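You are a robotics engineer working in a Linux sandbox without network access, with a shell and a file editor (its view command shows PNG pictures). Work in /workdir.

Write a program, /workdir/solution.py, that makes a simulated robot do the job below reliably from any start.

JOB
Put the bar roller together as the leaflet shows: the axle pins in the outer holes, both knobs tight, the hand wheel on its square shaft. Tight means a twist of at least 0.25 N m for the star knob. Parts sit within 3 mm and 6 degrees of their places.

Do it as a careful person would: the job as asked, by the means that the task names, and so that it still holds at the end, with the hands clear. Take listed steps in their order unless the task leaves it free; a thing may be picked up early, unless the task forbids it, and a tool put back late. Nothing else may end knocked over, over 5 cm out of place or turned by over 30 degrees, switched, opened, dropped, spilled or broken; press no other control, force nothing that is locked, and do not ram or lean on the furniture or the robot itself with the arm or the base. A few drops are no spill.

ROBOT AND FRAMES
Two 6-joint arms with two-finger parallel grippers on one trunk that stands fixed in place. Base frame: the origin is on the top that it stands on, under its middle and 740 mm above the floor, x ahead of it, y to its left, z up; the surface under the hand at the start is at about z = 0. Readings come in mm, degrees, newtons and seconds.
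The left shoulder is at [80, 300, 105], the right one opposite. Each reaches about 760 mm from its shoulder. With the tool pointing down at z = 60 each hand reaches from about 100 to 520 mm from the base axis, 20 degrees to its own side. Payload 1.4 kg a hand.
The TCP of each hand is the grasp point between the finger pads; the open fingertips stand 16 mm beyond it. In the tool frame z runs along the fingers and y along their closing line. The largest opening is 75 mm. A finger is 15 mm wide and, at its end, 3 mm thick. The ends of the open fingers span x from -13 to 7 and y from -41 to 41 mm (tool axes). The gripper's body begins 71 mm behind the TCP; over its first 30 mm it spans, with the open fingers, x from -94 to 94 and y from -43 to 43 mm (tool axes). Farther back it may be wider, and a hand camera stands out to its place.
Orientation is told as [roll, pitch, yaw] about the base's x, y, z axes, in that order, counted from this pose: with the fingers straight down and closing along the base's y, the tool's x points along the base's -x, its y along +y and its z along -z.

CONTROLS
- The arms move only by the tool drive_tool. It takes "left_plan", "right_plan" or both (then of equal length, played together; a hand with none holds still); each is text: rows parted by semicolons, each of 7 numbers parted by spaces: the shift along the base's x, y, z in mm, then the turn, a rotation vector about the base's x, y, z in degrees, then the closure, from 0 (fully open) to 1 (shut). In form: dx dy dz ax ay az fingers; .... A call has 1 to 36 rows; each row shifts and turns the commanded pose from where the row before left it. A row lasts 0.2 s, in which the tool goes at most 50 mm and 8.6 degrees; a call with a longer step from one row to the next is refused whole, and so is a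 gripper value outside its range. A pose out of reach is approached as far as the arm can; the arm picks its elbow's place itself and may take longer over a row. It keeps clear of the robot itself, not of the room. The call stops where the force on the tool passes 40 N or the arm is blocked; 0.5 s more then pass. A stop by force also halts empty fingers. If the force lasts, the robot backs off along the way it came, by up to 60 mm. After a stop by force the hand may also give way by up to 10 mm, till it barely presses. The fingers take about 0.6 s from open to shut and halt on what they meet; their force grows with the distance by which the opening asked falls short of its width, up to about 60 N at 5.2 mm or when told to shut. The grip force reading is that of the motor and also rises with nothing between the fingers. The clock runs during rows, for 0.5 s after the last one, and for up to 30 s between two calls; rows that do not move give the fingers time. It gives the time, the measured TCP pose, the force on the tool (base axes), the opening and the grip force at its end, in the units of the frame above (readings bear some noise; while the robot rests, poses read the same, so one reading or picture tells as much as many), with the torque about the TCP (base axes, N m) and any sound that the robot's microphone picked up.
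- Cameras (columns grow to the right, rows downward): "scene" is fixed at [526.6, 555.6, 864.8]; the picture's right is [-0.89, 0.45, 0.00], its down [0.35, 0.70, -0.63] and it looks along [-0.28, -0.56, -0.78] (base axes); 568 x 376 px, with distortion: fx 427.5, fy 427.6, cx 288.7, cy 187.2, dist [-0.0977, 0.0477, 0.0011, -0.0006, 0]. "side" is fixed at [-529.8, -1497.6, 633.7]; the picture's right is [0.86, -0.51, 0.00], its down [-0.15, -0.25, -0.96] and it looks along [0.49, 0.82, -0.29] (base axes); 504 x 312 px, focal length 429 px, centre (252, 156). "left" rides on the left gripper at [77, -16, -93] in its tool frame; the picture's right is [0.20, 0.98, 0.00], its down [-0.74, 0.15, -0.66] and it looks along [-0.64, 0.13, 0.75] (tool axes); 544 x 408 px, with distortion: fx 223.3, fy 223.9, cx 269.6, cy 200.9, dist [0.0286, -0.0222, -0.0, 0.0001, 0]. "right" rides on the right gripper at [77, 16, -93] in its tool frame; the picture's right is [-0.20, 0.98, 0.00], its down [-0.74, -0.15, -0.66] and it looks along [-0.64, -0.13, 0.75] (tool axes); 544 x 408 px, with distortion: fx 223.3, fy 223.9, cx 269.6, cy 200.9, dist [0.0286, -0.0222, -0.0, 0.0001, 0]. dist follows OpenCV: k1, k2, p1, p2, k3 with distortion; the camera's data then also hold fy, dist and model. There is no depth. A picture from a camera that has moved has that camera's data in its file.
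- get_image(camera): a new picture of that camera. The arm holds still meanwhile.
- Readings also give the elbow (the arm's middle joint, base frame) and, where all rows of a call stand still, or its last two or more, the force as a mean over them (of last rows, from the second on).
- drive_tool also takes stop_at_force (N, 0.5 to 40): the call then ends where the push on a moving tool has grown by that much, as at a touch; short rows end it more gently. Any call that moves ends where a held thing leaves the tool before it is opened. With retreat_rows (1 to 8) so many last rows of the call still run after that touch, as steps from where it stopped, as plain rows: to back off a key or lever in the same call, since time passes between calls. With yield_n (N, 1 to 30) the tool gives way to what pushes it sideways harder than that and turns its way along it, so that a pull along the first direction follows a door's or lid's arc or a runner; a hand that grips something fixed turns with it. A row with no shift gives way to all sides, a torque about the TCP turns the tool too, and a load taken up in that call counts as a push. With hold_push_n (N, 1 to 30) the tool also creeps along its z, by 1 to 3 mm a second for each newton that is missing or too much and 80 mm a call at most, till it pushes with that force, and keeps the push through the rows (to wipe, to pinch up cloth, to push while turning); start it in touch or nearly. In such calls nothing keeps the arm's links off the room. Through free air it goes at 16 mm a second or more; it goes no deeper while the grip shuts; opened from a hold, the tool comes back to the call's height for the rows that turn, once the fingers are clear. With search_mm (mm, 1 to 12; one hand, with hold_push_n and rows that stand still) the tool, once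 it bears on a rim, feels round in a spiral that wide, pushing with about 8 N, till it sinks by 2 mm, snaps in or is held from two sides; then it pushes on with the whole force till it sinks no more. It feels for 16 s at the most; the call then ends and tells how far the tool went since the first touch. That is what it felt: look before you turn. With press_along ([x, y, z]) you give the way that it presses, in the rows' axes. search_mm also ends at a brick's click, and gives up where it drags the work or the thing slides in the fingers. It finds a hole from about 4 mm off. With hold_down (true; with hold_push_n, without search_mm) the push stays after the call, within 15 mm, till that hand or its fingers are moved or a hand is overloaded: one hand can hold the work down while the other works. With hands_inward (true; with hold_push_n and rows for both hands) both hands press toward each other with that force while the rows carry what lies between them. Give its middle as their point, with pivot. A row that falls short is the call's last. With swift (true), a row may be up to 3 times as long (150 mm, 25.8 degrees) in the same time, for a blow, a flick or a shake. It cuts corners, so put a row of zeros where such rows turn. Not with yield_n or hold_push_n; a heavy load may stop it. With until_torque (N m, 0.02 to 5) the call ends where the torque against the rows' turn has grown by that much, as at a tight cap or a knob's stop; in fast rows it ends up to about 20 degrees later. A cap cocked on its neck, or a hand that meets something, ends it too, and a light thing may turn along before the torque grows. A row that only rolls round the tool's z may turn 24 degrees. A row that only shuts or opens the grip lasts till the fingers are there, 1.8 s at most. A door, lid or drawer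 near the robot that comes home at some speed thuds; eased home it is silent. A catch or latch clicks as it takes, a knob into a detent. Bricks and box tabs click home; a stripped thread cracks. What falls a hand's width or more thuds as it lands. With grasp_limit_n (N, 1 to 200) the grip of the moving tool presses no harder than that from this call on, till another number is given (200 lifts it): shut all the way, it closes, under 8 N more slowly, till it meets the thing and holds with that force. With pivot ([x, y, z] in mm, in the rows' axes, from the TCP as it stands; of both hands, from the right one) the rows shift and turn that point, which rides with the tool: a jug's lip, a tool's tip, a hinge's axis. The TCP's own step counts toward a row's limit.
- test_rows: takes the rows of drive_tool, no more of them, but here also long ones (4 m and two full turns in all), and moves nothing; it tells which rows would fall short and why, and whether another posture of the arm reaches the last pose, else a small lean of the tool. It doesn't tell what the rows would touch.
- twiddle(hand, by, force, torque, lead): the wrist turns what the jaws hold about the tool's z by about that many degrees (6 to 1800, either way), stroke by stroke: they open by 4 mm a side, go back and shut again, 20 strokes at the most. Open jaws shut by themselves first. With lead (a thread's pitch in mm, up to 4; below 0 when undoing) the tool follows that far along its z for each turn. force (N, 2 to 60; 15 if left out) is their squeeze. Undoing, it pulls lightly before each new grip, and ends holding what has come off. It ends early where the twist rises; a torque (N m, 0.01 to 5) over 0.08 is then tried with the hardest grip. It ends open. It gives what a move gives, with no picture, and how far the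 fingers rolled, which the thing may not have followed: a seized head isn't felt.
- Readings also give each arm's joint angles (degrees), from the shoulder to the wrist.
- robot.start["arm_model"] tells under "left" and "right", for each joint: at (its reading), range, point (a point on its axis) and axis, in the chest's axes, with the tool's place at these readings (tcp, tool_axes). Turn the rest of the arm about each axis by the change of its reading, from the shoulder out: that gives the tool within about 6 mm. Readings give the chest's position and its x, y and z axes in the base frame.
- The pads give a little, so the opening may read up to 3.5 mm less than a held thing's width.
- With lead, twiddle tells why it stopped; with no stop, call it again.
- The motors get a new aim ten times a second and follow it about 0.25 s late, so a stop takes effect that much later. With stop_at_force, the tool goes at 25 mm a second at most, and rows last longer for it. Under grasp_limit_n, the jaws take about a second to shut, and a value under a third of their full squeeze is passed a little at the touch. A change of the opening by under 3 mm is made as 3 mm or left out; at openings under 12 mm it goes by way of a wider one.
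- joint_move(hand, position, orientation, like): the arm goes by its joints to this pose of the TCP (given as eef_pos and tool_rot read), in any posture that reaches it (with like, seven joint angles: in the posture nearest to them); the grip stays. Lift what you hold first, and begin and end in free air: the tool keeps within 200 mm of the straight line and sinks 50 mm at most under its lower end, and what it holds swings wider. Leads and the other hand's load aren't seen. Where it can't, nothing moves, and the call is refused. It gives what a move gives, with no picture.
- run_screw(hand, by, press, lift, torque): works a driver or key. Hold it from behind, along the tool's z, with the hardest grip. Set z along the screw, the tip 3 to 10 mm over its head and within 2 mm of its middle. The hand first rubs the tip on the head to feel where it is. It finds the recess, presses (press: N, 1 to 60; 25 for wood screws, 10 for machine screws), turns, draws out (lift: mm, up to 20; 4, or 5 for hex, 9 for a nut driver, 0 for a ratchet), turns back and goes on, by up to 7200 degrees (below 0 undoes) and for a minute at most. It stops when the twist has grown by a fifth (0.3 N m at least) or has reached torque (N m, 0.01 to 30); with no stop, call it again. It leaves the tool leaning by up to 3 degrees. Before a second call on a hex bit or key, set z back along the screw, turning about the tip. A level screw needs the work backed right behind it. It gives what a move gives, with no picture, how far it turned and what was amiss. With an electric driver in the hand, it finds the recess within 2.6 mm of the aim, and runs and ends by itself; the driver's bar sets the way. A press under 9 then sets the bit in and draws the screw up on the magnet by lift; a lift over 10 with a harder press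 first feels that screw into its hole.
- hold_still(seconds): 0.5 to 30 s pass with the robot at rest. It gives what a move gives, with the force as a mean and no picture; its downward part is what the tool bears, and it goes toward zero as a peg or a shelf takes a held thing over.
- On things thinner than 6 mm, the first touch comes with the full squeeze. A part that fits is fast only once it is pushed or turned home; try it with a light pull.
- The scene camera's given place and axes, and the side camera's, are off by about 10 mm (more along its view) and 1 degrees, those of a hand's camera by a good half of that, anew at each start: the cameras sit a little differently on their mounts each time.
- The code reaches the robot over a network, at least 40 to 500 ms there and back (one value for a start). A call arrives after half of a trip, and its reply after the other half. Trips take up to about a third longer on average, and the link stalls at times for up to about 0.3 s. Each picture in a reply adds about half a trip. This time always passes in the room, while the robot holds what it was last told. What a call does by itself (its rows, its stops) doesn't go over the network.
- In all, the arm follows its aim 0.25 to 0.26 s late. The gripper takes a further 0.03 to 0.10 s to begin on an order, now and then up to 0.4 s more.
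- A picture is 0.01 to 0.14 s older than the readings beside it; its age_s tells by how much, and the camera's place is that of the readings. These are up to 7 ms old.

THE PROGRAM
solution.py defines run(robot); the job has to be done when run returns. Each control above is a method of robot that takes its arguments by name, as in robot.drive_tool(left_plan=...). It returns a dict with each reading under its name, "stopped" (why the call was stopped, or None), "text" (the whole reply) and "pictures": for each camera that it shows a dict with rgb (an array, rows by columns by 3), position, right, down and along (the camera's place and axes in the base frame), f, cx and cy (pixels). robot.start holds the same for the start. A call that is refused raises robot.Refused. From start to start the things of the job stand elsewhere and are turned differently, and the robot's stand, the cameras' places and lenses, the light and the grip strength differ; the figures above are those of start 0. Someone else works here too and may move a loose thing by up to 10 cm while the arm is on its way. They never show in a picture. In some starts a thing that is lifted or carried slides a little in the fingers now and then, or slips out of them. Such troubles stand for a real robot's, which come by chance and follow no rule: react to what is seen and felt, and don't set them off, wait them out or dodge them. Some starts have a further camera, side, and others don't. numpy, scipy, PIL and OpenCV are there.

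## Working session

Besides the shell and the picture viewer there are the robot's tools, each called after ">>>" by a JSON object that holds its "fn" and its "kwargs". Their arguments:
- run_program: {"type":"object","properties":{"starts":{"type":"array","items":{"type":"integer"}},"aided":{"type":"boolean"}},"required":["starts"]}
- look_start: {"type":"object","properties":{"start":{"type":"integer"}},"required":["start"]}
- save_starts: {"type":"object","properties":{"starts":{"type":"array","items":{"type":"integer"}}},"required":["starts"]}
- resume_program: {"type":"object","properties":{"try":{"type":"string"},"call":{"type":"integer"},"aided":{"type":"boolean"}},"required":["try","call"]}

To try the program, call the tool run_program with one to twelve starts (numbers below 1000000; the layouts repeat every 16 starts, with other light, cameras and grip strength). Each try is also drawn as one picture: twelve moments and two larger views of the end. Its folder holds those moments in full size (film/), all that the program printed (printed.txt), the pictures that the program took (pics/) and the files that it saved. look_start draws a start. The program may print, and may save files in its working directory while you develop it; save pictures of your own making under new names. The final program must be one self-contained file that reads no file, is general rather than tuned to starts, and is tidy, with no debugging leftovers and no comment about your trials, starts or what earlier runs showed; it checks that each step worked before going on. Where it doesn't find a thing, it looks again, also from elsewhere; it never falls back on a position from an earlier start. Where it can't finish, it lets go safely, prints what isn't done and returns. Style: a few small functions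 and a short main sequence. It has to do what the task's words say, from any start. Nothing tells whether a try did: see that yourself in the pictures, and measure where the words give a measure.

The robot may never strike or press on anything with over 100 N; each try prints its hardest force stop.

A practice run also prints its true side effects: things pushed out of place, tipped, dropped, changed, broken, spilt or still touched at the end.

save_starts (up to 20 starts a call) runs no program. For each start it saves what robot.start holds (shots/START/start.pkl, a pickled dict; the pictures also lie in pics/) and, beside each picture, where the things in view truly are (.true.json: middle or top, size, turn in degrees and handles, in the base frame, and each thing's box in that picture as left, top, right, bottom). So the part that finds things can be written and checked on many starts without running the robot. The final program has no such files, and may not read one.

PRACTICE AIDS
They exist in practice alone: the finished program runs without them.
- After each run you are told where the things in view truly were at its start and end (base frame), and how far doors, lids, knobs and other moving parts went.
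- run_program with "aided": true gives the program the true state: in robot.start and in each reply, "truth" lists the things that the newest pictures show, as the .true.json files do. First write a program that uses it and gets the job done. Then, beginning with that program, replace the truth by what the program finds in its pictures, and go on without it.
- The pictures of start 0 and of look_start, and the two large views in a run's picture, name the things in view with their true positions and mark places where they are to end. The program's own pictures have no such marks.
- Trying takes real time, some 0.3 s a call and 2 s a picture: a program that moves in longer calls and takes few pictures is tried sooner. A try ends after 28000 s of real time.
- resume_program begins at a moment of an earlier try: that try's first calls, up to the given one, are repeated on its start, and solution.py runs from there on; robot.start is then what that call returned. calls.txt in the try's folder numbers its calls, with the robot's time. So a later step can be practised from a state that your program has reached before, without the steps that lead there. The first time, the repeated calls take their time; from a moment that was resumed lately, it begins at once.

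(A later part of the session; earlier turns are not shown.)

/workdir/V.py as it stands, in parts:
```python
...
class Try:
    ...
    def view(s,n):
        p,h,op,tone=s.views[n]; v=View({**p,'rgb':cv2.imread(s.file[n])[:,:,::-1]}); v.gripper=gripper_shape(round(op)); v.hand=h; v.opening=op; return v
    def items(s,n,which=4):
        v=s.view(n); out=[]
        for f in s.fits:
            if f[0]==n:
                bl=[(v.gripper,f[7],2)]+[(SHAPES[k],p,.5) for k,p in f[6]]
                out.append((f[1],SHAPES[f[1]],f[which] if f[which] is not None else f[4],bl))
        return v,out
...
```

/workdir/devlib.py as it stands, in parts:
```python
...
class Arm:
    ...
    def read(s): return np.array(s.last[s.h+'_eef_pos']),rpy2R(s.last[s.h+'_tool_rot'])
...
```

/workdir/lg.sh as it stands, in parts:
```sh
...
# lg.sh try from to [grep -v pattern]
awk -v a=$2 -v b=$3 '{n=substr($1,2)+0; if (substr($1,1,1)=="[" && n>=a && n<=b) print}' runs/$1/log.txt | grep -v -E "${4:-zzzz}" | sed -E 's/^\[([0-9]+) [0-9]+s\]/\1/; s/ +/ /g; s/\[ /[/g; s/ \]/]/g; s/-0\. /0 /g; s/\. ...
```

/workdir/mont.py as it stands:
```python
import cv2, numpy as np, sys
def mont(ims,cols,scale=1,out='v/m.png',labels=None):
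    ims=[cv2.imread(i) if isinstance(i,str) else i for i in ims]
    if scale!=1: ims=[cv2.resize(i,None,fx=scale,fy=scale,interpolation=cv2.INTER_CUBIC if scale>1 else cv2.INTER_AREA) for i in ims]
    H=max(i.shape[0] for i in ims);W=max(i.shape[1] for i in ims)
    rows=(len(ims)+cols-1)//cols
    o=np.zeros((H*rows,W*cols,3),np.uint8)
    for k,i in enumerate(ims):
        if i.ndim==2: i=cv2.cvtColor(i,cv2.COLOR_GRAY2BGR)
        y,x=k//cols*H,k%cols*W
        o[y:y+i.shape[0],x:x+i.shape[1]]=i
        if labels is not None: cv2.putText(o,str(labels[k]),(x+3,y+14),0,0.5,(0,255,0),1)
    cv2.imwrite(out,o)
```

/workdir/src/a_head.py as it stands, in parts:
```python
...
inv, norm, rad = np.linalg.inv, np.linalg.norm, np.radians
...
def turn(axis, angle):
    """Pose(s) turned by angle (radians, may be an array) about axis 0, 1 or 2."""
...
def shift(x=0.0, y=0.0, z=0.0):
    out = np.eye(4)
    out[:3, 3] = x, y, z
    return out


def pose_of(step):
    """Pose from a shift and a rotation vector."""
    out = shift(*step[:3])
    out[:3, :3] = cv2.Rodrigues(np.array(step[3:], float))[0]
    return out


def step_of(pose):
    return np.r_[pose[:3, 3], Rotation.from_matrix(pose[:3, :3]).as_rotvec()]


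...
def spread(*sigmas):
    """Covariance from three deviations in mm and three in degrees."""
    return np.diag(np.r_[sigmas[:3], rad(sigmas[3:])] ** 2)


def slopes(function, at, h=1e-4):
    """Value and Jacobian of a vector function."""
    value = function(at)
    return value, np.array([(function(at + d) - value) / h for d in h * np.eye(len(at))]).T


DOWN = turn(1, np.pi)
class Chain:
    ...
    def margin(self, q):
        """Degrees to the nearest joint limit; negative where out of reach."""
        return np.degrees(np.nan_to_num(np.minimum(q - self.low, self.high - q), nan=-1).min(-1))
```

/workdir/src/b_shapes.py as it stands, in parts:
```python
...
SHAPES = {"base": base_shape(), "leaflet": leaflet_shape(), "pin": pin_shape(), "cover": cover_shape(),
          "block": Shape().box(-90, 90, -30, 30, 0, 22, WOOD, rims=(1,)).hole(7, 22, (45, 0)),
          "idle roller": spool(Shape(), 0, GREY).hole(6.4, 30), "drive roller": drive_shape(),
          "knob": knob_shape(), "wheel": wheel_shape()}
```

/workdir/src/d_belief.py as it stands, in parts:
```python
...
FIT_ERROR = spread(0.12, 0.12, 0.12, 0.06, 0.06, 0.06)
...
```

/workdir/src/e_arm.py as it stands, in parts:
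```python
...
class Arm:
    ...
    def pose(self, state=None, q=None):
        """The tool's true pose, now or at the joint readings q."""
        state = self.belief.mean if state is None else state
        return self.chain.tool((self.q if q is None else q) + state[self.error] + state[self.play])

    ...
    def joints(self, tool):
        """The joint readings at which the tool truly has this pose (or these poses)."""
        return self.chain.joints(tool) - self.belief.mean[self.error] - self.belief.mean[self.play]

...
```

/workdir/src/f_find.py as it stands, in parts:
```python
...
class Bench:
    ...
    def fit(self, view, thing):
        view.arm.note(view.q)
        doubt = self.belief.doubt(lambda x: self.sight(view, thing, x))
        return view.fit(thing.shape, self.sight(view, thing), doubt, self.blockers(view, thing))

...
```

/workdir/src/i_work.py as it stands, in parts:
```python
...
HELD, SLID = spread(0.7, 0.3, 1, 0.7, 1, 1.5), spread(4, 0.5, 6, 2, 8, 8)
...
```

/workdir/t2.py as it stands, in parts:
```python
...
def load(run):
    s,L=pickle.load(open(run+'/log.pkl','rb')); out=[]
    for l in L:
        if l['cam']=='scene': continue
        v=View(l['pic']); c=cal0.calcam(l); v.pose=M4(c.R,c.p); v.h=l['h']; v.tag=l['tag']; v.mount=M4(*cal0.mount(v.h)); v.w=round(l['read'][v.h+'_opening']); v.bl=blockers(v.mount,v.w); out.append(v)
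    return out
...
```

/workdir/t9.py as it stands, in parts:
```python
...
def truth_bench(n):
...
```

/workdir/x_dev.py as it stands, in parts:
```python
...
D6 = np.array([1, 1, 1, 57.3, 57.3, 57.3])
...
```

View /workdir/v/a.png

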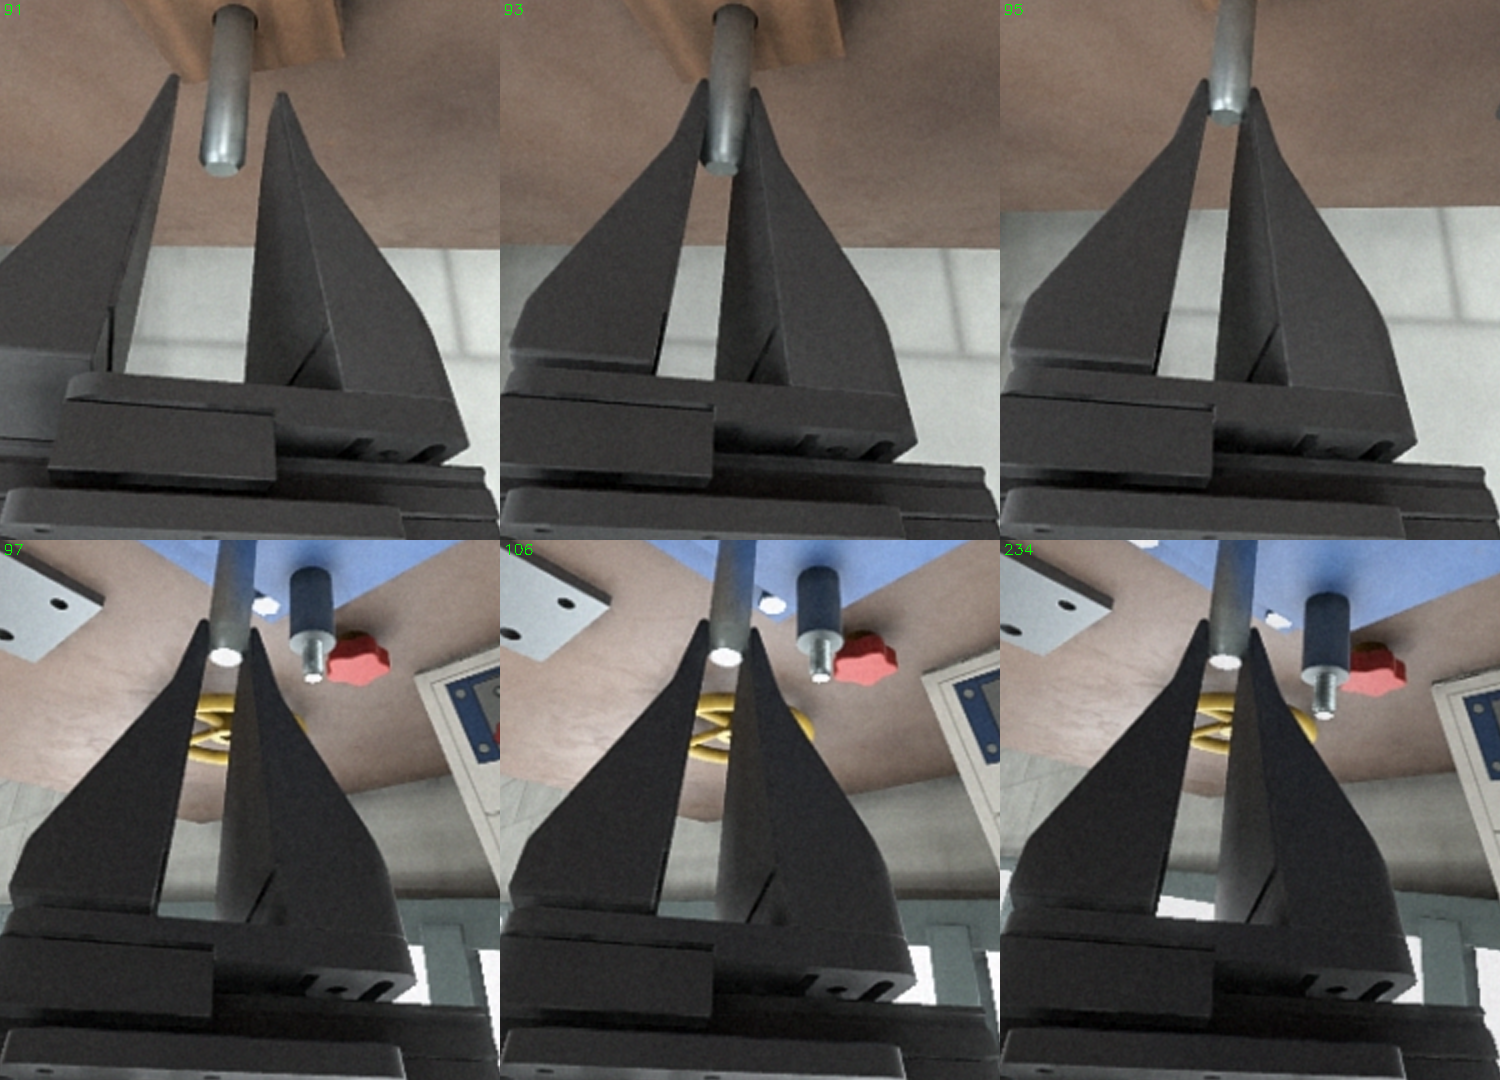

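```bash
cd /workdir && cat S.py t7.py | head -80; cat > t10.py <<'E'
from t9 import *
b=truth_bench(0); a=b.arms[1]; c=a.chain
print({k:(np.round(v,1)) for k,v in vars(c).items() if k not in('low','high')}); print(np.degrees(c.low),np.degrees(c.high))
for d in (380,400,410,420,430,440,450):
  for lean in (0,3,6,10,15,20):
    out=[]
    for roll in range(-120,121,20):
        az=rad(43); p=np.array([60,-300])+d*np.array([np.cos(az),np.sin(az)])
        T=shift(*p,88)@turn(2,az)@turn(1,-rad(lean))@turn(2,rad(roll))@DOWN
        out.append(c.margin(c.joints(T)))
    print(d,lean,np.round(out))
E
python3 t10.py
```

```text
import glob as _g, pickle
for _f in sorted(_g.glob('/workdir/src/*.py')): exec(compile(open(_f).read(),_f,'exec'))
from mont import mont
np.set_printoptions(precision=2,suppress=True,linewidth=170)
def show(view,items,scale=3,pad=25,crop=True,gam=1):
    im=cv2.resize(view.rgb[:,:,::-1],None,fx=scale,fy=scale,interpolation=cv2.INTER_CUBIC); allq=[]
    if gam!=1: im=(255*(im/255.)**gam).astype(np.uint8)
    for k,it in enumerate(items):
        shape,pose=it[:2]; bl=it[2] if len(it)>2 else ()
        m=view.edge_marks(shape,pose,bl,3)
        if m is None: continue
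        allq.append(m[1])
        for u in m[1]: cv2.circle(im,tuple(np.int32(np.rint((u+.5)*scale-.5))),1 if scale>2 else 0,[(0,255,0),(255,0,255),(0,255,255),(255,255,0)][k%4],-1)
    if crop and allq:
        q=np.vstack(allq); lo=np.clip(q.min(0)*scale-pad,0,None).astype(int); hi=(q.max(0)*scale+pad).astype(int); im=im[lo[1]:hi[1],lo[0]:hi[0]]
    return im
def readpose(rd,h):
    T=shift(*rd[h+'_eef_pos']); T[:3,:3]=Rotation.from_euler('xyz',rd[h+'_tool_rot'],degrees=True).as_matrix()@DOWN[:3,:3]; return T
def survey(n): return pickle.load(open(f'/workdir/runs/00{7 if n<8 else 8}_start{n}/log.pkl','rb'))
def truths(n):
    import json
    T={}
    for f in _g.glob(f'/workdir/shots/{n%16}/pics/*.true.json'):
        for t in json.load(open(f))['things']: T[(t['name'],tuple(t['centre']))]=t
    return [t for k,t in sorted(T.items())]
def show(view,items,scale=3,pad=25,crop=True,gam=1):
    im=cv2.resize(view.rgb[:,:,::-1],None,fx=scale,fy=scale,interpolation=cv2.INTER_CUBIC); allq=[]
    if gam!=1: im=(255*(im/255.)**gam).astype(np.uint8)
    for k,it in enumerate(items):
        m=view.samples(it[0],it[1],it[2] if len(it)>2 else ())[1]
        if not len(m): continue
        allq.append(m)
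        for u in m: cv2.circle(im,tuple(np.int32(np.rint((u+.5)*scale-.5))),1 if scale>2 else 0,[(0,255,0),(255,0,255),(0,255,255),(255,255,0)][k%4],-1)
    if crop and allq:
        q=np.vstack(allq); lo=np.clip(q.min(0)*scale-pad,0,None).astype(int); hi=(q.max(0)*scale+pad).astype(int); im=im[lo[1]:hi[1],lo[0]:hi[0]]
    return im
D6=np.array([1,1,1,57.3,57.3,57.3])
from S import *
import time,sys,os
class R: pass
NAMES={'wheel':'hand wheel','cover':'cover plate','block':'axle block','knob':'star knob','pin':'axle pin'}
def setup(n):
    s,L=survey(n); r=R(); r.start=s; b=Bench(r)
    for a in b.arms:
        V=[a.view(l['pic']) for l in L if l['h']==a.hand]; a.learn_camera(V); b.views+=V
    return b
def fmt(p): return '(%.0f,%.0f,%.0f°%s)'%(p[0,3],p[1,3],np.degrees(yaw_of(p)),' L' if lean_of(p)>45 else '')
def err(t,n):
    c={'cover':(27,0,0),'leaflet':(96,0,0),'drive roller':(0,0,50.5)}.get(t.kind,(0,0,0)); p=carry(t.pose(),c)
    T=[x for x in truths(n) if x['name']==NAMES.get(t.kind,t.kind)]
    if not T: return None
    x=min(T,key=lambda x:norm(p[:2]-x['centre'][:2])); dy=np.degrees(yaw_of(t.pose()))-x['yaw']-(90 if t.kind in('cover','leaflet') else 0)
    return np.r_[p[:2]-x['centre'][:2],wrap(dy,{'knob':72,'wheel':90,'drive roller':90,'idle roller':1e-6}.get(t.kind,360))]
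if __name__=='__main__':
    for n in map(int,sys.argv[1:]):
        t0=time.time(); b=setup(n); out=[]
        for t in b.things[:int(os.environ.get('N',10))]:
            ok=b.find(t,b.views,spread(20,20,.3,.1,.1,5) if t is b.base else ON_TABLE); r=sorted(b.ranking,key=lambda r:-r[0]-r[1]); e=err(t,n)
            far=[x for x in r if norm((x[2]-r[0][2])[:2,3])>35][:1]
            out.append(f"{t.kind[:2]}{'' if ok else '!!'} {r[0][0]:.2f}/{r[0][1]:.2f}"+(f"[{far[0][0]:.1f}/{far[0][1]:.1f}]" if far else '')+('' if e is None else '(%.0f,%.0f,%.0f)'%tuple(e)))
        print(n,' '.join(out).replace('0.','.'),'%.0fs'%(time.time()-t0),flush=True)
{'sign': np.float64(1.0), 'foot': array([  60. , -300. ,  105.1]), 'shoulder': np.float64(20.0), 'upper': np.float64(264.1), 'fore': np.float64(252.2), 'bend': np.float64(-0.2), 'neck': np.float64(74.0), 'tip': array([[  -1. ,    0. ,    0. ,  -44. ],
       [   0. ,    1. ,    0. ,   -0. ],
       [  -0. ,    0. ,   -1. , -166.3],
       [   0. ,    0. ,    0. ,    1. ]])}
[-148.  -88.    2.  -88.    2. -118.] [173. 118. 175.  88. 178. 118.]
380 0 [ 4. 16. 15. 13. 12. 11. 10. 11. 12. 13. 15. 16.  4.]
380 3 [ 4. 20. 19. 17. 16. 15. 15. 15. 16. 17. 19. 20.  4.]
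380 6 [ 4. 25. 23. 22. 20. 19. 19. 19. 20. 22. 23. 25.  4.]
380 10 [ 4. 25. 29. 27. 26. 25. 25. 25. 26. 27. 29. 25.  4.]
380 15 [ 5. 25. 36. 34. 33. 32. 32. 32. 33. 34. 36. 25.  5.]
380 20 [ 5. 25. 43. 41. 40. 39. 39. 39. 40. 41. 43. 25.  5.]
400 0 [ 4. 14. 12. 10.  8.  7.  6.  7.  8. 10. 12. 14.  4.]
400 3 [ 4. 19. 17. 15. 13. 12. 11. 12. 13. 15. 17. 19.  4.]
400 6 [ 4. 23. 21. 19. 18. 17. 16. 17. 18. 19. 21. 23.  4.]
400 10 [ 4. 25. 27. 25. 24. 23. 22. 23. 24. 25. 27. 25.  4.]
400 15 [ 4. 25. 35. 33. 31. 30. 30. 30. 31. 33. 35. 25.  4.]
400 20 [ 4. 25. 42. 40. 39. 38. 37. 38. 39. 40. 42. 25.  4.]
410 0 [ 4. 13. 11.  8.  6.  5.  4.  5.  6.  8. 11. 13.  4.]
410 3 [ 4. 18. 16. 13. 11. 10.  9. 10. 11. 13. 16. 18.  4.]
410 6 [ 4. 22. 20. 18. 16. 15. 15. 15. 16. 18. 20. 22.  4.]
410 10 [ 4. 25. 26. 24. 23. 22. 21. 22. 23. 24. 26. 25.  4.]
410 15 [ 4. 25. 34. 32. 30. 29. 29. 29. 30. 32. 34. 25.  4.]
410 20 [ 4. 25. 42. 40. 38. 37. 37. 37. 38. 40. 42. 25.  4.]
420 0 [ 3. 12.  9.  6.  4.  2.  1.  2.  4.  6.  9. 12.  3.]
420 3 [ 4. 16. 14. 12.  9.  8.  7.  8.  9. 12. 14. 16.  4.]
420 6 [ 4. 21. 19. 17. 15. 13. 13. 13. 15. 17. 19. 21.  4.]
420 10 [ 4. 24. 25. 23. 21. 20. 20. 20. 21. 23. 25. 24.  4.]
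420 15 [ 4. 24. 33. 31. 29. 28. 28. 28. 29. 31. 33. 24.  4.]
420 20 [ 4. 25. 41. 39. 37. 36. 36. 36. 37. 39. 41. 25.  4.]
430 0 [ 3. 10.  7.  4.  1. -2. -3. -2.  1.  4.  7. 10.  3.]
430 3 [ 3. 15. 13. 10.  7.  5.  4.  5.  7. 10. 13. 15.  3.]
430 6 [ 4. 20. 18. 15. 13. 11. 11. 11. 13. 15. 18. 20.  4.]
430 10 [ 4. 24. 24. 22. 20. 18. 18. 18. 20. 22. 24. 24.  4.]
430 15 [ 4. 24. 32. 30. 28. 27. 26. 27. 28. 30. 32. 24.  4.]
430 20 [ 4. 24. 40. 38. 36. 35. 35. 35. 36. 38. 40. 24.  4.]
440 0 [  3.   8.   5.   1.  -3.  -7. -10.  -7.  -3.   1.   5.   8.   3.]
440 3 [ 3. 14. 11.  8.  4.  2.  1.  2.  4.  8. 11. 14.  3.]
440 6 [ 3. 19. 16. 13. 11.  9.  8.  9. 11. 13. 16. 19.  3.]
440 10 [ 3. 24. 23. 20. 18. 17. 16. 17. 18. 20. 23. 24.  3.]
440 15 [ 4. 24. 31. 29. 27. 25. 25. 25. 27. 29. 31. 24.  4.]
440 20 [ 4. 24. 39. 37. 35. 34. 34. 34. 35. 37. 39. 24.  4.]
450 0 [  3.   6.   2.  -2. -10. -57. -57. -57. -10.  -2.   2.   6.   3.]
450 3 [ 3. 12.  9.  5.  1. -3. -5. -3.  1.  5.  9. 12.  3.]
450 6 [ 3. 17. 14. 11.  8.  6.  5.  6.  8. 11. 14. 17.  3.]
450 10 [ 3. 24. 22. 19. 16. 14. 14. 14. 16. 19. 22. 24.  3.]
450 15 [ 3. 24. 30. 28. 25. 24. 23. 24. 25. 28. 30. 24.  3.]
450 20 [ 3. 24. 38. 36. 34. 33. 32. 33. 34. 36. 38. 24.  3.]
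```

```bash
cd /workdir && python3 - <<'E'
import json,glob
for n in range(16):
    T={}
    for f in glob.glob(f'shots/{n}/pics/*.true.json')+glob.glob(f'shots/{n}/*.true.json'):
        for x in json.load(open(f)) if isinstance(json.load(open(f)),list) else json.load(open(f))['things']:
            T[(x['name'],tuple(x['centre'][:2]))]=x
    print(n,'; '.join('%s %d %d y%d%s'%(k[0][:7],*k[1],x['yaw'],' T' if x['tilt']>45 else '') for k,x in sorted(T.items()) if k[0] not in('axle pin',)))
E
tail -30 runs/013_start11/printed.txt; ls runs/013_start11 runs/013_start7
```

```text
0 axle bl 182 179 y-108; cover p 304 -359 y-91; drive r 203 -19 y80; hand wh 577 -326 y-169; idle ro 332 253 y-156; idle ro 451 -20 y-103; leaflet 601 49 y-91; star kn 217 -253 y-2; star kn 435 -130 y54
1 axle bl 159 82 y-100; cover p 93 -488 y177; drive r 338 -52 y15; hand wh 349 -491 y-152; idle ro 325 253 y-115; idle ro 366 -131 y94; leaflet 511 -67 y-90; star kn 44 -167 y-71; star kn 142 -246 y77
2 axle bl 272 190 y-90; cover p 161 1 y82; drive r 173 173 y105; hand wh 565 -229 y20; idle ro 358 77 y-120; idle ro 417 189 y-22; leaflet 563 91 y-91; star kn 425 -213 y-72; star kn 430 -302 y163
3 axle bl 319 109 y-108; cover p 422 -366 y-92; drive r 205 -28 y-173; hand wh 590 -400 y-33; idle ro 224 -119 y173; idle ro 450 74 y152; leaflet 601 4 y-88; star kn 191 -230 y-142; star kn 431 -8 y-29
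4 axle bl 184 92 y-96; cover p 266 -465 y94; drive r 356 4 y-15; hand wh 506 -495 y-146; idle ro 200 -41 y176; idle ro 411 219 y44; leaflet 527 -94 y-87; star kn 139 -174 y-78; star kn 374 -210 y-90
5 axle bl 308 328 y-123; cover p 297 -256 y131; drive r 263 -54 y-27; hand wh 500 -197 y-148; idle ro 98 119 y-164; idle ro 163 79 y91; leaflet 588 231 y-93; star kn 101 -169 y-96; star kn 233 115 y106
6 axle bl 217 179 y-92; cover p 267 -340 y-61; drive r 104 23 y124; hand wh 582 -230 y11; idle ro 243 26 y177; idle ro 334 254 y140; leaflet 607 113 y-89; star kn 124 -133 y177; star kn 252 -64 y-140
7 axle bl 361 273 y-97; cover p 276 -391 y173; drive r 147 -18 y-123; hand wh 549 -243 y144; idle ro 207 104 y-82; idle ro 256 195 y176; leaflet 544 95 y-94; star kn 94 -95 y-112; star kn 214 -263 y-43
8 axle bl 298 105 y-108; cover p 219 -442 y-6; drive r 382 21 y74 T; hand wh 498 -422 y-44; idle ro 73 -119 y87; idle ro 452 195 y129; leaflet 556 -69 y-88; star kn 144 -330 y1; star kn 231 -220 y-12
9 axle bl 145 44 y-57; cover p 371 -423 y91; drive r 365 -23 y-70; hand wh 582 -401 y-12; idle ro 334 68 y155; idle ro 446 -222 y124; leaflet 606 -60 y-90; star kn 145 -479 y-108; star kn 160 -345 y-163
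10 axle bl 228 177 y-82; cover p 230 -305 y-3; drive r 368 140 y36; hand wh 474 -328 y-104; idle ro 230 -77 y9; idle ro 464 23 y21; leaflet 607 27 y-90; star kn 116 -17 y73; star kn 455 -190 y-168
11 axle bl 220 185 y-114; cover p 261 -393 y-122; drive r 182 -16 y-36; hand wh 469 -312 y178; idle ro 343 126 y176; idle ro 457 -22 y-144; leaflet 606 40 y-90; star kn 424 -198 y-151; star kn 467 -105 y-79
12 axle bl 277 207 y-90; cover p 338 -325 y88; drive r 222 -72 y151; hand wh 564 -305 y162; idle ro 176 175 y118; idle ro 215 21 y-75; leaflet 579 52 y-98; star kn 179 -247 y-5; star kn 438 -313 y-43
13 axle bl 179 93 y-127; cover p 329 -459 y75; drive r 396 7 y-3; hand wh 515 -411 y-165; idle ro 132 -181 y174; idle ro 332 127 y2; leaflet 604 -31 y-92; star kn 214 -349 y123; star kn 459 -197 y48
14 axle bl 296 202 y-80; cover p 311 -363 y111; drive r 157 -137 y141; hand wh 556 -301 y-70; idle ro 109 92 y-174; idle ro 402 92 y-2; leaflet 600 40 y-88; star kn 148 -211 y-175; star kn 459 -153 y13
15 axle bl 179 82 y-124; cover p 217 -495 y175; drive r 168 -177 y124; hand wh 616 -442 y-1; idle ro 345 15 y-144; idle ro 454 205 y126; leaflet 611 -39 y-89; star kn 224 -346 y18; star kn 471 -292 y-32
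ench, part, best, seat)
    ~~~~~~^^^^^^^^^^^^^^^^^^^^^^^^^
  File "solution.py", line 1080, in let_go
    arm.glide(shift(z=max(rise_over(part, part.pose(), arm.pose()[None]), 35)) @ arm.pose(), learn=False)
    ~~~~~~~~~^^^^^^^^^^^^^^^^^^^^^^^^^^^^^^^^^^^^^^^^^^^^^^^^^^^^^^^^^^^^^^^^^^^^^^^^^^^^^^^^^^^^^^^^^^^^
  File "solution.py", line 1132, in g
    r = f(*a, **k)
  File "solution.py", line 657, in glide
    raise Trouble("a pose is out of reach")
<run_path>.Trouble: a pose is out of reach

calls 289 sim 302 s cpu 55 s
runs/013_start11:
calls.txt
ck120.pkl
ck173.pkl
ck239.pkl
ck40.pkl
ck79.pkl
film
film.png
log.pkl
log.txt
pics
printed.txt
solution.py

runs/013_start7:
calls.txt
ck115.pkl
ck164.pkl
ck216.pkl
ck255.pkl
ck40.pkl
ck79.pkl
film
film.png
log.pkl
log.txt
pics
printed.txt
solution.py
```

```bash
cd /workdir && cat > t11.py <<'E'
from V import *
import re,time
def inhand(T):
    L=open(T.d+'/log.txt').read().split('\n'); ns=[(int(m[1]),m[2]) for l in L if (m:=re.match(r'\[(\d+) \d+s\] +([a-z ]+) (ok|NO) \S+ H',l))]
    return sorted(set(ns))
def doubt(f,S):
    tool=f[7]; hold=inv(tool)@f[2]
    J=slopes(lambda d:step_of(inv(hold)@pose_of(d)@hold),np.zeros(6))[1]
    return J@S@J.T+FIT_ERROR
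if __name__=='__main__':
  SL=eval(os.environ.get('SL','spread(5,.5,9,2,8,4)'))
  for d in sys.argv[1:]:
    T=Try(d); out=[]
    for n,kind in inhand(T)[:int(os.environ.get('N',40))]:
        v=T.view(n); f=[f for f in T.fits if f[0]==n and f[1]==kind][-1]
        bl=[(v.gripper,f[7],2)]+[(SHAPES[k],p,.5) for k,p in f[6]]
        a=v.fit(SHAPES[kind],f[2],doubt(f,HELD),bl); t0=time.time(); b=v.fit(SHAPES[kind],f[2],doubt(f,SL),bl)
        if not(a and b): out.append(f'{n} none'); continue
        e=step_of(inv(f[7])@b.pose@inv(a.pose)@f[7])*D6
        out.append('%d%s %.2f/%d %.2f/%d (%.0f,%.0f,%.0f°)'%(n,kind[:2],a.support,a.count,b.support,b.count,e[0],e[2],e[4]))
    print(d,' | '.join(out).replace('0.','.'),time.time()-t0)
E
python3 t11.py 013_start10 013_start11 013_start7
```

```text
013_start10 49 none | 51pi .97/54 .22/19 (-11,-16,0°) | 53pi .97/55 .54/19 (-13,-15,-9°) | 59pi .98/55 .47/18 (-12,-16,-8°) | 68pi .95/55 .43/20 (-13,-17,-9°) | 74pi .86/50 .54/19 (-12,-20,-7°) | 76pi .96/31 .50/20 (-14,-22,-5°) | 78pi .94/27 .51/19 (-13,-24,-4°) | 93pi .75/29 .57/50 (-4,-18,3°) | 95pi .60/62 .87/76 (6,15,-1°) | 97pi .68/65 .71/69 (-2,6,12°) | 106pi .71/65 .74/69 (-2,7,11°) | 115pi .72/63 .67/71 (5,8,11°) | 125pi .71/61 .76/82 (7,17,12°) | 127pi .71/69 .88/81 (5,12,4°) | 137pi .73/66 .80/80 (4,13,9°) | 139pi .70/66 .71/71 (-2,8,17°) | 141pi .72/66 .71/68 (-0,6,15°) | 151pi .68/61 .77/66 (1,4,3°) | 153pi .69/66 .92/80 (4,13,5°) | 163pi .67/67 .80/80 (5,14,9°) | 165pi .71/66 .74/68 (1,-0,2°) | 174pi .70/66 .81/80 (4,12,10°) | 176pi .51/62 .69/66 (1,5,4°) | 178pi .66/68 .93/81 (5,9,2°) | 180pi .71/70 .94/80 (5,8,2°) | 190pi .68/72 1.00/56 (4,7,1°) | 192pi .80/50 .89/68 (2,-2,-0°) | 194pi .83/47 .91/52 (3,-3,-4°) | 196pi .85/46 .93/50 (3,-3,-4°) | 198pi .84/52 .91/66 (2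,-2,-1°) | 208pi .87/47 .92/52 (2,-2,-3°) | 210pi .82/48 .90/52 (3,-3,-3°) | 212pi .86/48 .93/53 (3,-3,-3°) | 222pi .85/48 .92/51 (3,-3,-4°) | 224pi .76/47 .88/54 (3,-3,-3°) | 226pi .85/48 .93/52 (3,-3,-4°) | 234pi .84/47 .92/51 (2,-3,-4°) | 236pi .85/45 .92/51 (2,-2,-4°) | 238pi .80/47 .91/51 (3,-3,-5°) 0.04224729537963867
013_start11 50 none | 52pi .91/58 .17/29 (-16,11,-22°) | 54pi .96/57 .31/24 (-4,-2,-22°) | 58pi .99/57 .50/36 (-3,-21,-3°) | 66pi .96/57 .05/34 (0,-0,-0°) | 69pi .99/36 .86/33 (-1,-5,0°) | 71pi .98/32 .11/21 (2,-4,-3°) | 73 none | 90pi .86/26 .21/50 (-3,-34,6°) | 92pi .97/59 .96/59 (-0,0,0°) | 94pi .94/59 .78/61 (-2,4,9°) | 97pi .88/59 .25/40 (-6,-4,-34°) | 103pi .97/52 .45/47 (-7,2,-19°) | 110pi .89/37 .57/22 (-14,-14,-16°) | 112pi 1.00/30 .30/24 (-11,-14,-14°) | 114 none | 130id .72/150 .32/136 (7,-1,-29°) | 132id .83/147 .82/149 (0,-0,0°) | 134id .82/146 .83/146 (0,-0,0°) | 141id .82/147 .83/146 (0,-0,-0°) | 145id .83/147 .84/147 (0,-0,0°) | 153id .83/145 .84/147 (0,-0,-0°) | 155id .81/147 .80/149 (0,-0,0°) | 157id .83/147 .82/149 (0,-0,0°) | 159id .79/147 .78/149 (0,-0,0°) | 161id .78/141 .78/142 (0,-0,0°) | 163id .78/135 .40/133 (5,0,-21°) | 165id .74/130 .39/71 (3,17,-22°) | 167id .74/131 .41/70 (2,8,-28°) | 187id .70/152 .70/152 (0,-0,-0°) | 189id .78/152 .78/150 (0,-0,-0°) | 191id .79/152 .79/152 (0,-0,-0°) | 200id .78/151 .78/151 (-0,-0,-0°) | 209id .80/151 .81/152 (0,-0,-0°) | 219id .78/151 .78/152 (-0,-0,-0°) | 221id .81/152 .81/152 (-0,-0,-0°) | 223id .80/152 .80/152 (-0,-0,-0°) | 225id .77/151 .77/152 (-0,-0,-0°) | 227id .78/139 .77/137 (0,-0,-0°) | 229id .77/128 .77/131 (0,-0,-0°) 0.054044246673583984
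013_start7 53 none | 55 none | 57pi .97/52 .98/52 (-0,0,0°) | 62pi .95/54 .73/56 (-3,6,9°) | 67pi .93/53 .93/53 (-1,1,0°) | 69 none | 71 none | 73 none | 89 none | 91 none | 93pi .92/56 .99/52 (-2,2,1°) | 97pi .93/55 .80/56 (-2,3,8°) | 101pi .78/58 .91/56 (-3,2,3°) | 105pi .90/36 .51/26 (-11,9,-5°) | 107pi .78/32 .20/89 (10,-25,-1°) | 109pi .79/26 .17/74 (9,-24,-6°) | 124id .75/136 .74/137 (0,-0,-0°) | 126id .83/138 .83/138 (0,-0,0°) | 128id .79/138 .79/138 (0,-0,0°) | 134id .80/138 .80/138 (0,-0,0°) | 136id .80/138 .80/138 (0,-0,0°) | 144id .79/137 .78/138 (0,-0,0°) | 146id .77/137 .77/137 (0,-0,0°) | 148id .74/138 .75/138 (0,-0,0°) | 150id .70/137 .70/138 (0,-0,-0°) | 152id .66/127 .34/127 (7,-1,-24°) | 154id .62/122 .31/125 (6,-1,-22°) | 156id .60/122 .55/62 (4,24,-0°) | 158id .57/103 .47/67 (4,22,-1°) | 181id .70/140 .70/140 (0,-0,0°) | 183id .81/140 .81/140 (0,-0,0°) | 185id .80/139 .80/139 (0,-0,-0°) | 190id .78/140 .79/139 (0,-0,-0°) | 196id .78/140 .79/139 (0,-0,0°) | 198id .79/140 .80/139 (0,-0,-0°) | 200id .78/140 .78/140 (0,-0,-0°) | 202id .80/140 .80/140 (0,-0,0°) | 204id .76/140 .77/139 (0,-0,0°) | 206id .74/131 .34/131 (6,-1,-21°) | 208id .75/125 .33/57 (1,14,-16°) 0.056255340576171875
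```

```bash
cd /workdir && cat > t12.py <<'E'
from t11 import *
S2=eval(os.environ.get('SL','spread(1.5,.3,1.5,.7,2.5,1.5)'))
for d in sys.argv[1:]:
    T=Try(d); out=[]
    for n,kind in inhand(T)[:int(os.environ.get('N',40))]:
        v=T.view(n); f=[f for f in T.fits if f[0]==n and f[1]==kind][-1]; f=list(f)
        bl=[(v.gripper,f[7],2)]+[(SHAPES[k],p,.5) for k,p in f[6]]; e0=f[2]
        a=v.fit(SHAPES[kind],e0,doubt(f,HELD),bl); t0=time.time(); R=[]
        for s in (-4,0,4,8,12,16,20):
            f[2]=e0@shift(z=-s); b=v.fit(SHAPES[kind],f[2],doubt(f,S2),bl)
            if b: R.append(((b.support-.5)*b.count-b.surprise**2/4,s,b))
        if not(a and R): out.append(f'{n} none'); continue
        ev,s,b=max(R,key=lambda r:r[0]); ea=(a.support-.5)*a.count-a.surprise**2/4
        e=step_of(inv(a.pose)@b.pose)*D6
        out.append('%d%s %.0f %.0f'%(n,kind[:2],ea,ev)+(' (%.0f,%.0f°)'%(e[2],norm(e[3:5])) if ev>ea+3 else ''))
    print(d,' | '.join(out).replace('0.','.'),time.time()-t0)
E
python3 t12.py 013_start10 013_start11 013_start7
```

```text
013_start10 49pi 9 9 | 51pi 25 25 | 53pi 26 26 | 59pi 26 26 | 68pi 25 25 | 74pi 19 19 | 76pi 14 14 | 78pi 12 12 | 93pi 7 7 | 95pi 7 29 (-16,1°) | 97pi 11 31 (-15,0°) | 106pi 13 33 (-14,1°) | 115pi 14 34 (-16,0°) | 125pi 12 37 (-14,4°) | 127pi 13 29 (-12,3°) | 137pi 12 29 (-12,4°) | 139pi 12 32 (-13,5°) | 141pi 13 33 (-13,5°) | 151pi 10 32 (-16,5°) | 153pi 11 32 (-14,5°) | 163pi 10 30 (-13,5°) | 165pi 13 32 (-13,5°) | 174pi 11 28 (-13,5°) | 176pi -1 5 (-16,2°) | 178pi 7 29 (-10,2°) | 180pi 11 32 (-11,2°) | 190pi 9 26 (-8,0°) | 192pi 9 18 (-10,1°) | 194pi 12 20 (-10,1°) | 196pi 13 20 (-10,1°) | 198pi 14 21 (-9,1°) | 208pi 16 23 (-10,2°) | 210pi 12 18 (-10,1°) | 212pi 16 24 (-11,2°) | 222pi 14 21 (-10,1°) | 224pi 8 14 (-9,1°)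 | 226pi 14 22 (-10,1°) | 234pi 14 22 (-10,0°) | 236pi 14 21 (-10,1°) | 238pi 11 21 (-11,0°) 0.14449834823608398
013_start11 50pi 9 9 | 52pi 24 24 | 54pi 26 26 | 58pi 27 28 | 66pi 26 23 | 69pi 18 18 | 71pi 15 15 | 73pi 12 12 | 90pi 9 9 | 92pi 27 27 | 94pi 26 20 | 97pi 21 23 | 103pi 24 25 | 110pi 14 16 | 112pi 14 14 | 114pi 12 12 | 130id 33 34 | 132id 48 48 | 134id 47 47 | 141id 48 47 | 145id 49 49 | 153id 49 49 | 155id 45 46 | 157id 48 47 | 159id 43 43 | 161id 38 40 | 163id 38 38 | 165id 31 31 | 167id 31 31 | 187id 29 31 | 189id 41 42 | 191id 42 43 | 200id 41 42 | 209id 45 46 | 219id 41 42 | 221id 45 46 | 223id 44 45 | 225id 38 40 | 227id 38 38 | 229id 32 34 0.1857457160949707
013_start7 53pi 3 4 | 55pi 21 21 | 57pi 25 25 | 62pi 24 24 | 67pi 23 23 | 69pi 15 15 | 71pi 12 11 | 73pi 10 10 | 89pi 4 4 | 91pi 23 23 | 93pi 23 24 | 97pi 23 25 | 101pi 14 20 (0,2°) | 105pi 15 15 | 107pi 8 10 | 109pi 7 9 | 124id 33 33 | 126id 46 46 | 128id 40 40 | 134id 41 41 | 136id 41 41 | 144id 38 38 | 146id 37 37 | 148id 33 33 | 150id 28 28 | 152id 20 20 | 154id 15 15 | 156id 12 11 | 158id 7 11 (0,0°) | 181id 27 27 | 183id 43 43 | 185id 41 41 | 190id 39 39 | 196id 39 39 | 198id 41 41 | 200id 39 40 | 202id 42 41 | 204id 34 34 | 206id 31 31 | 208id 29 28 0.18810009956359863
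```

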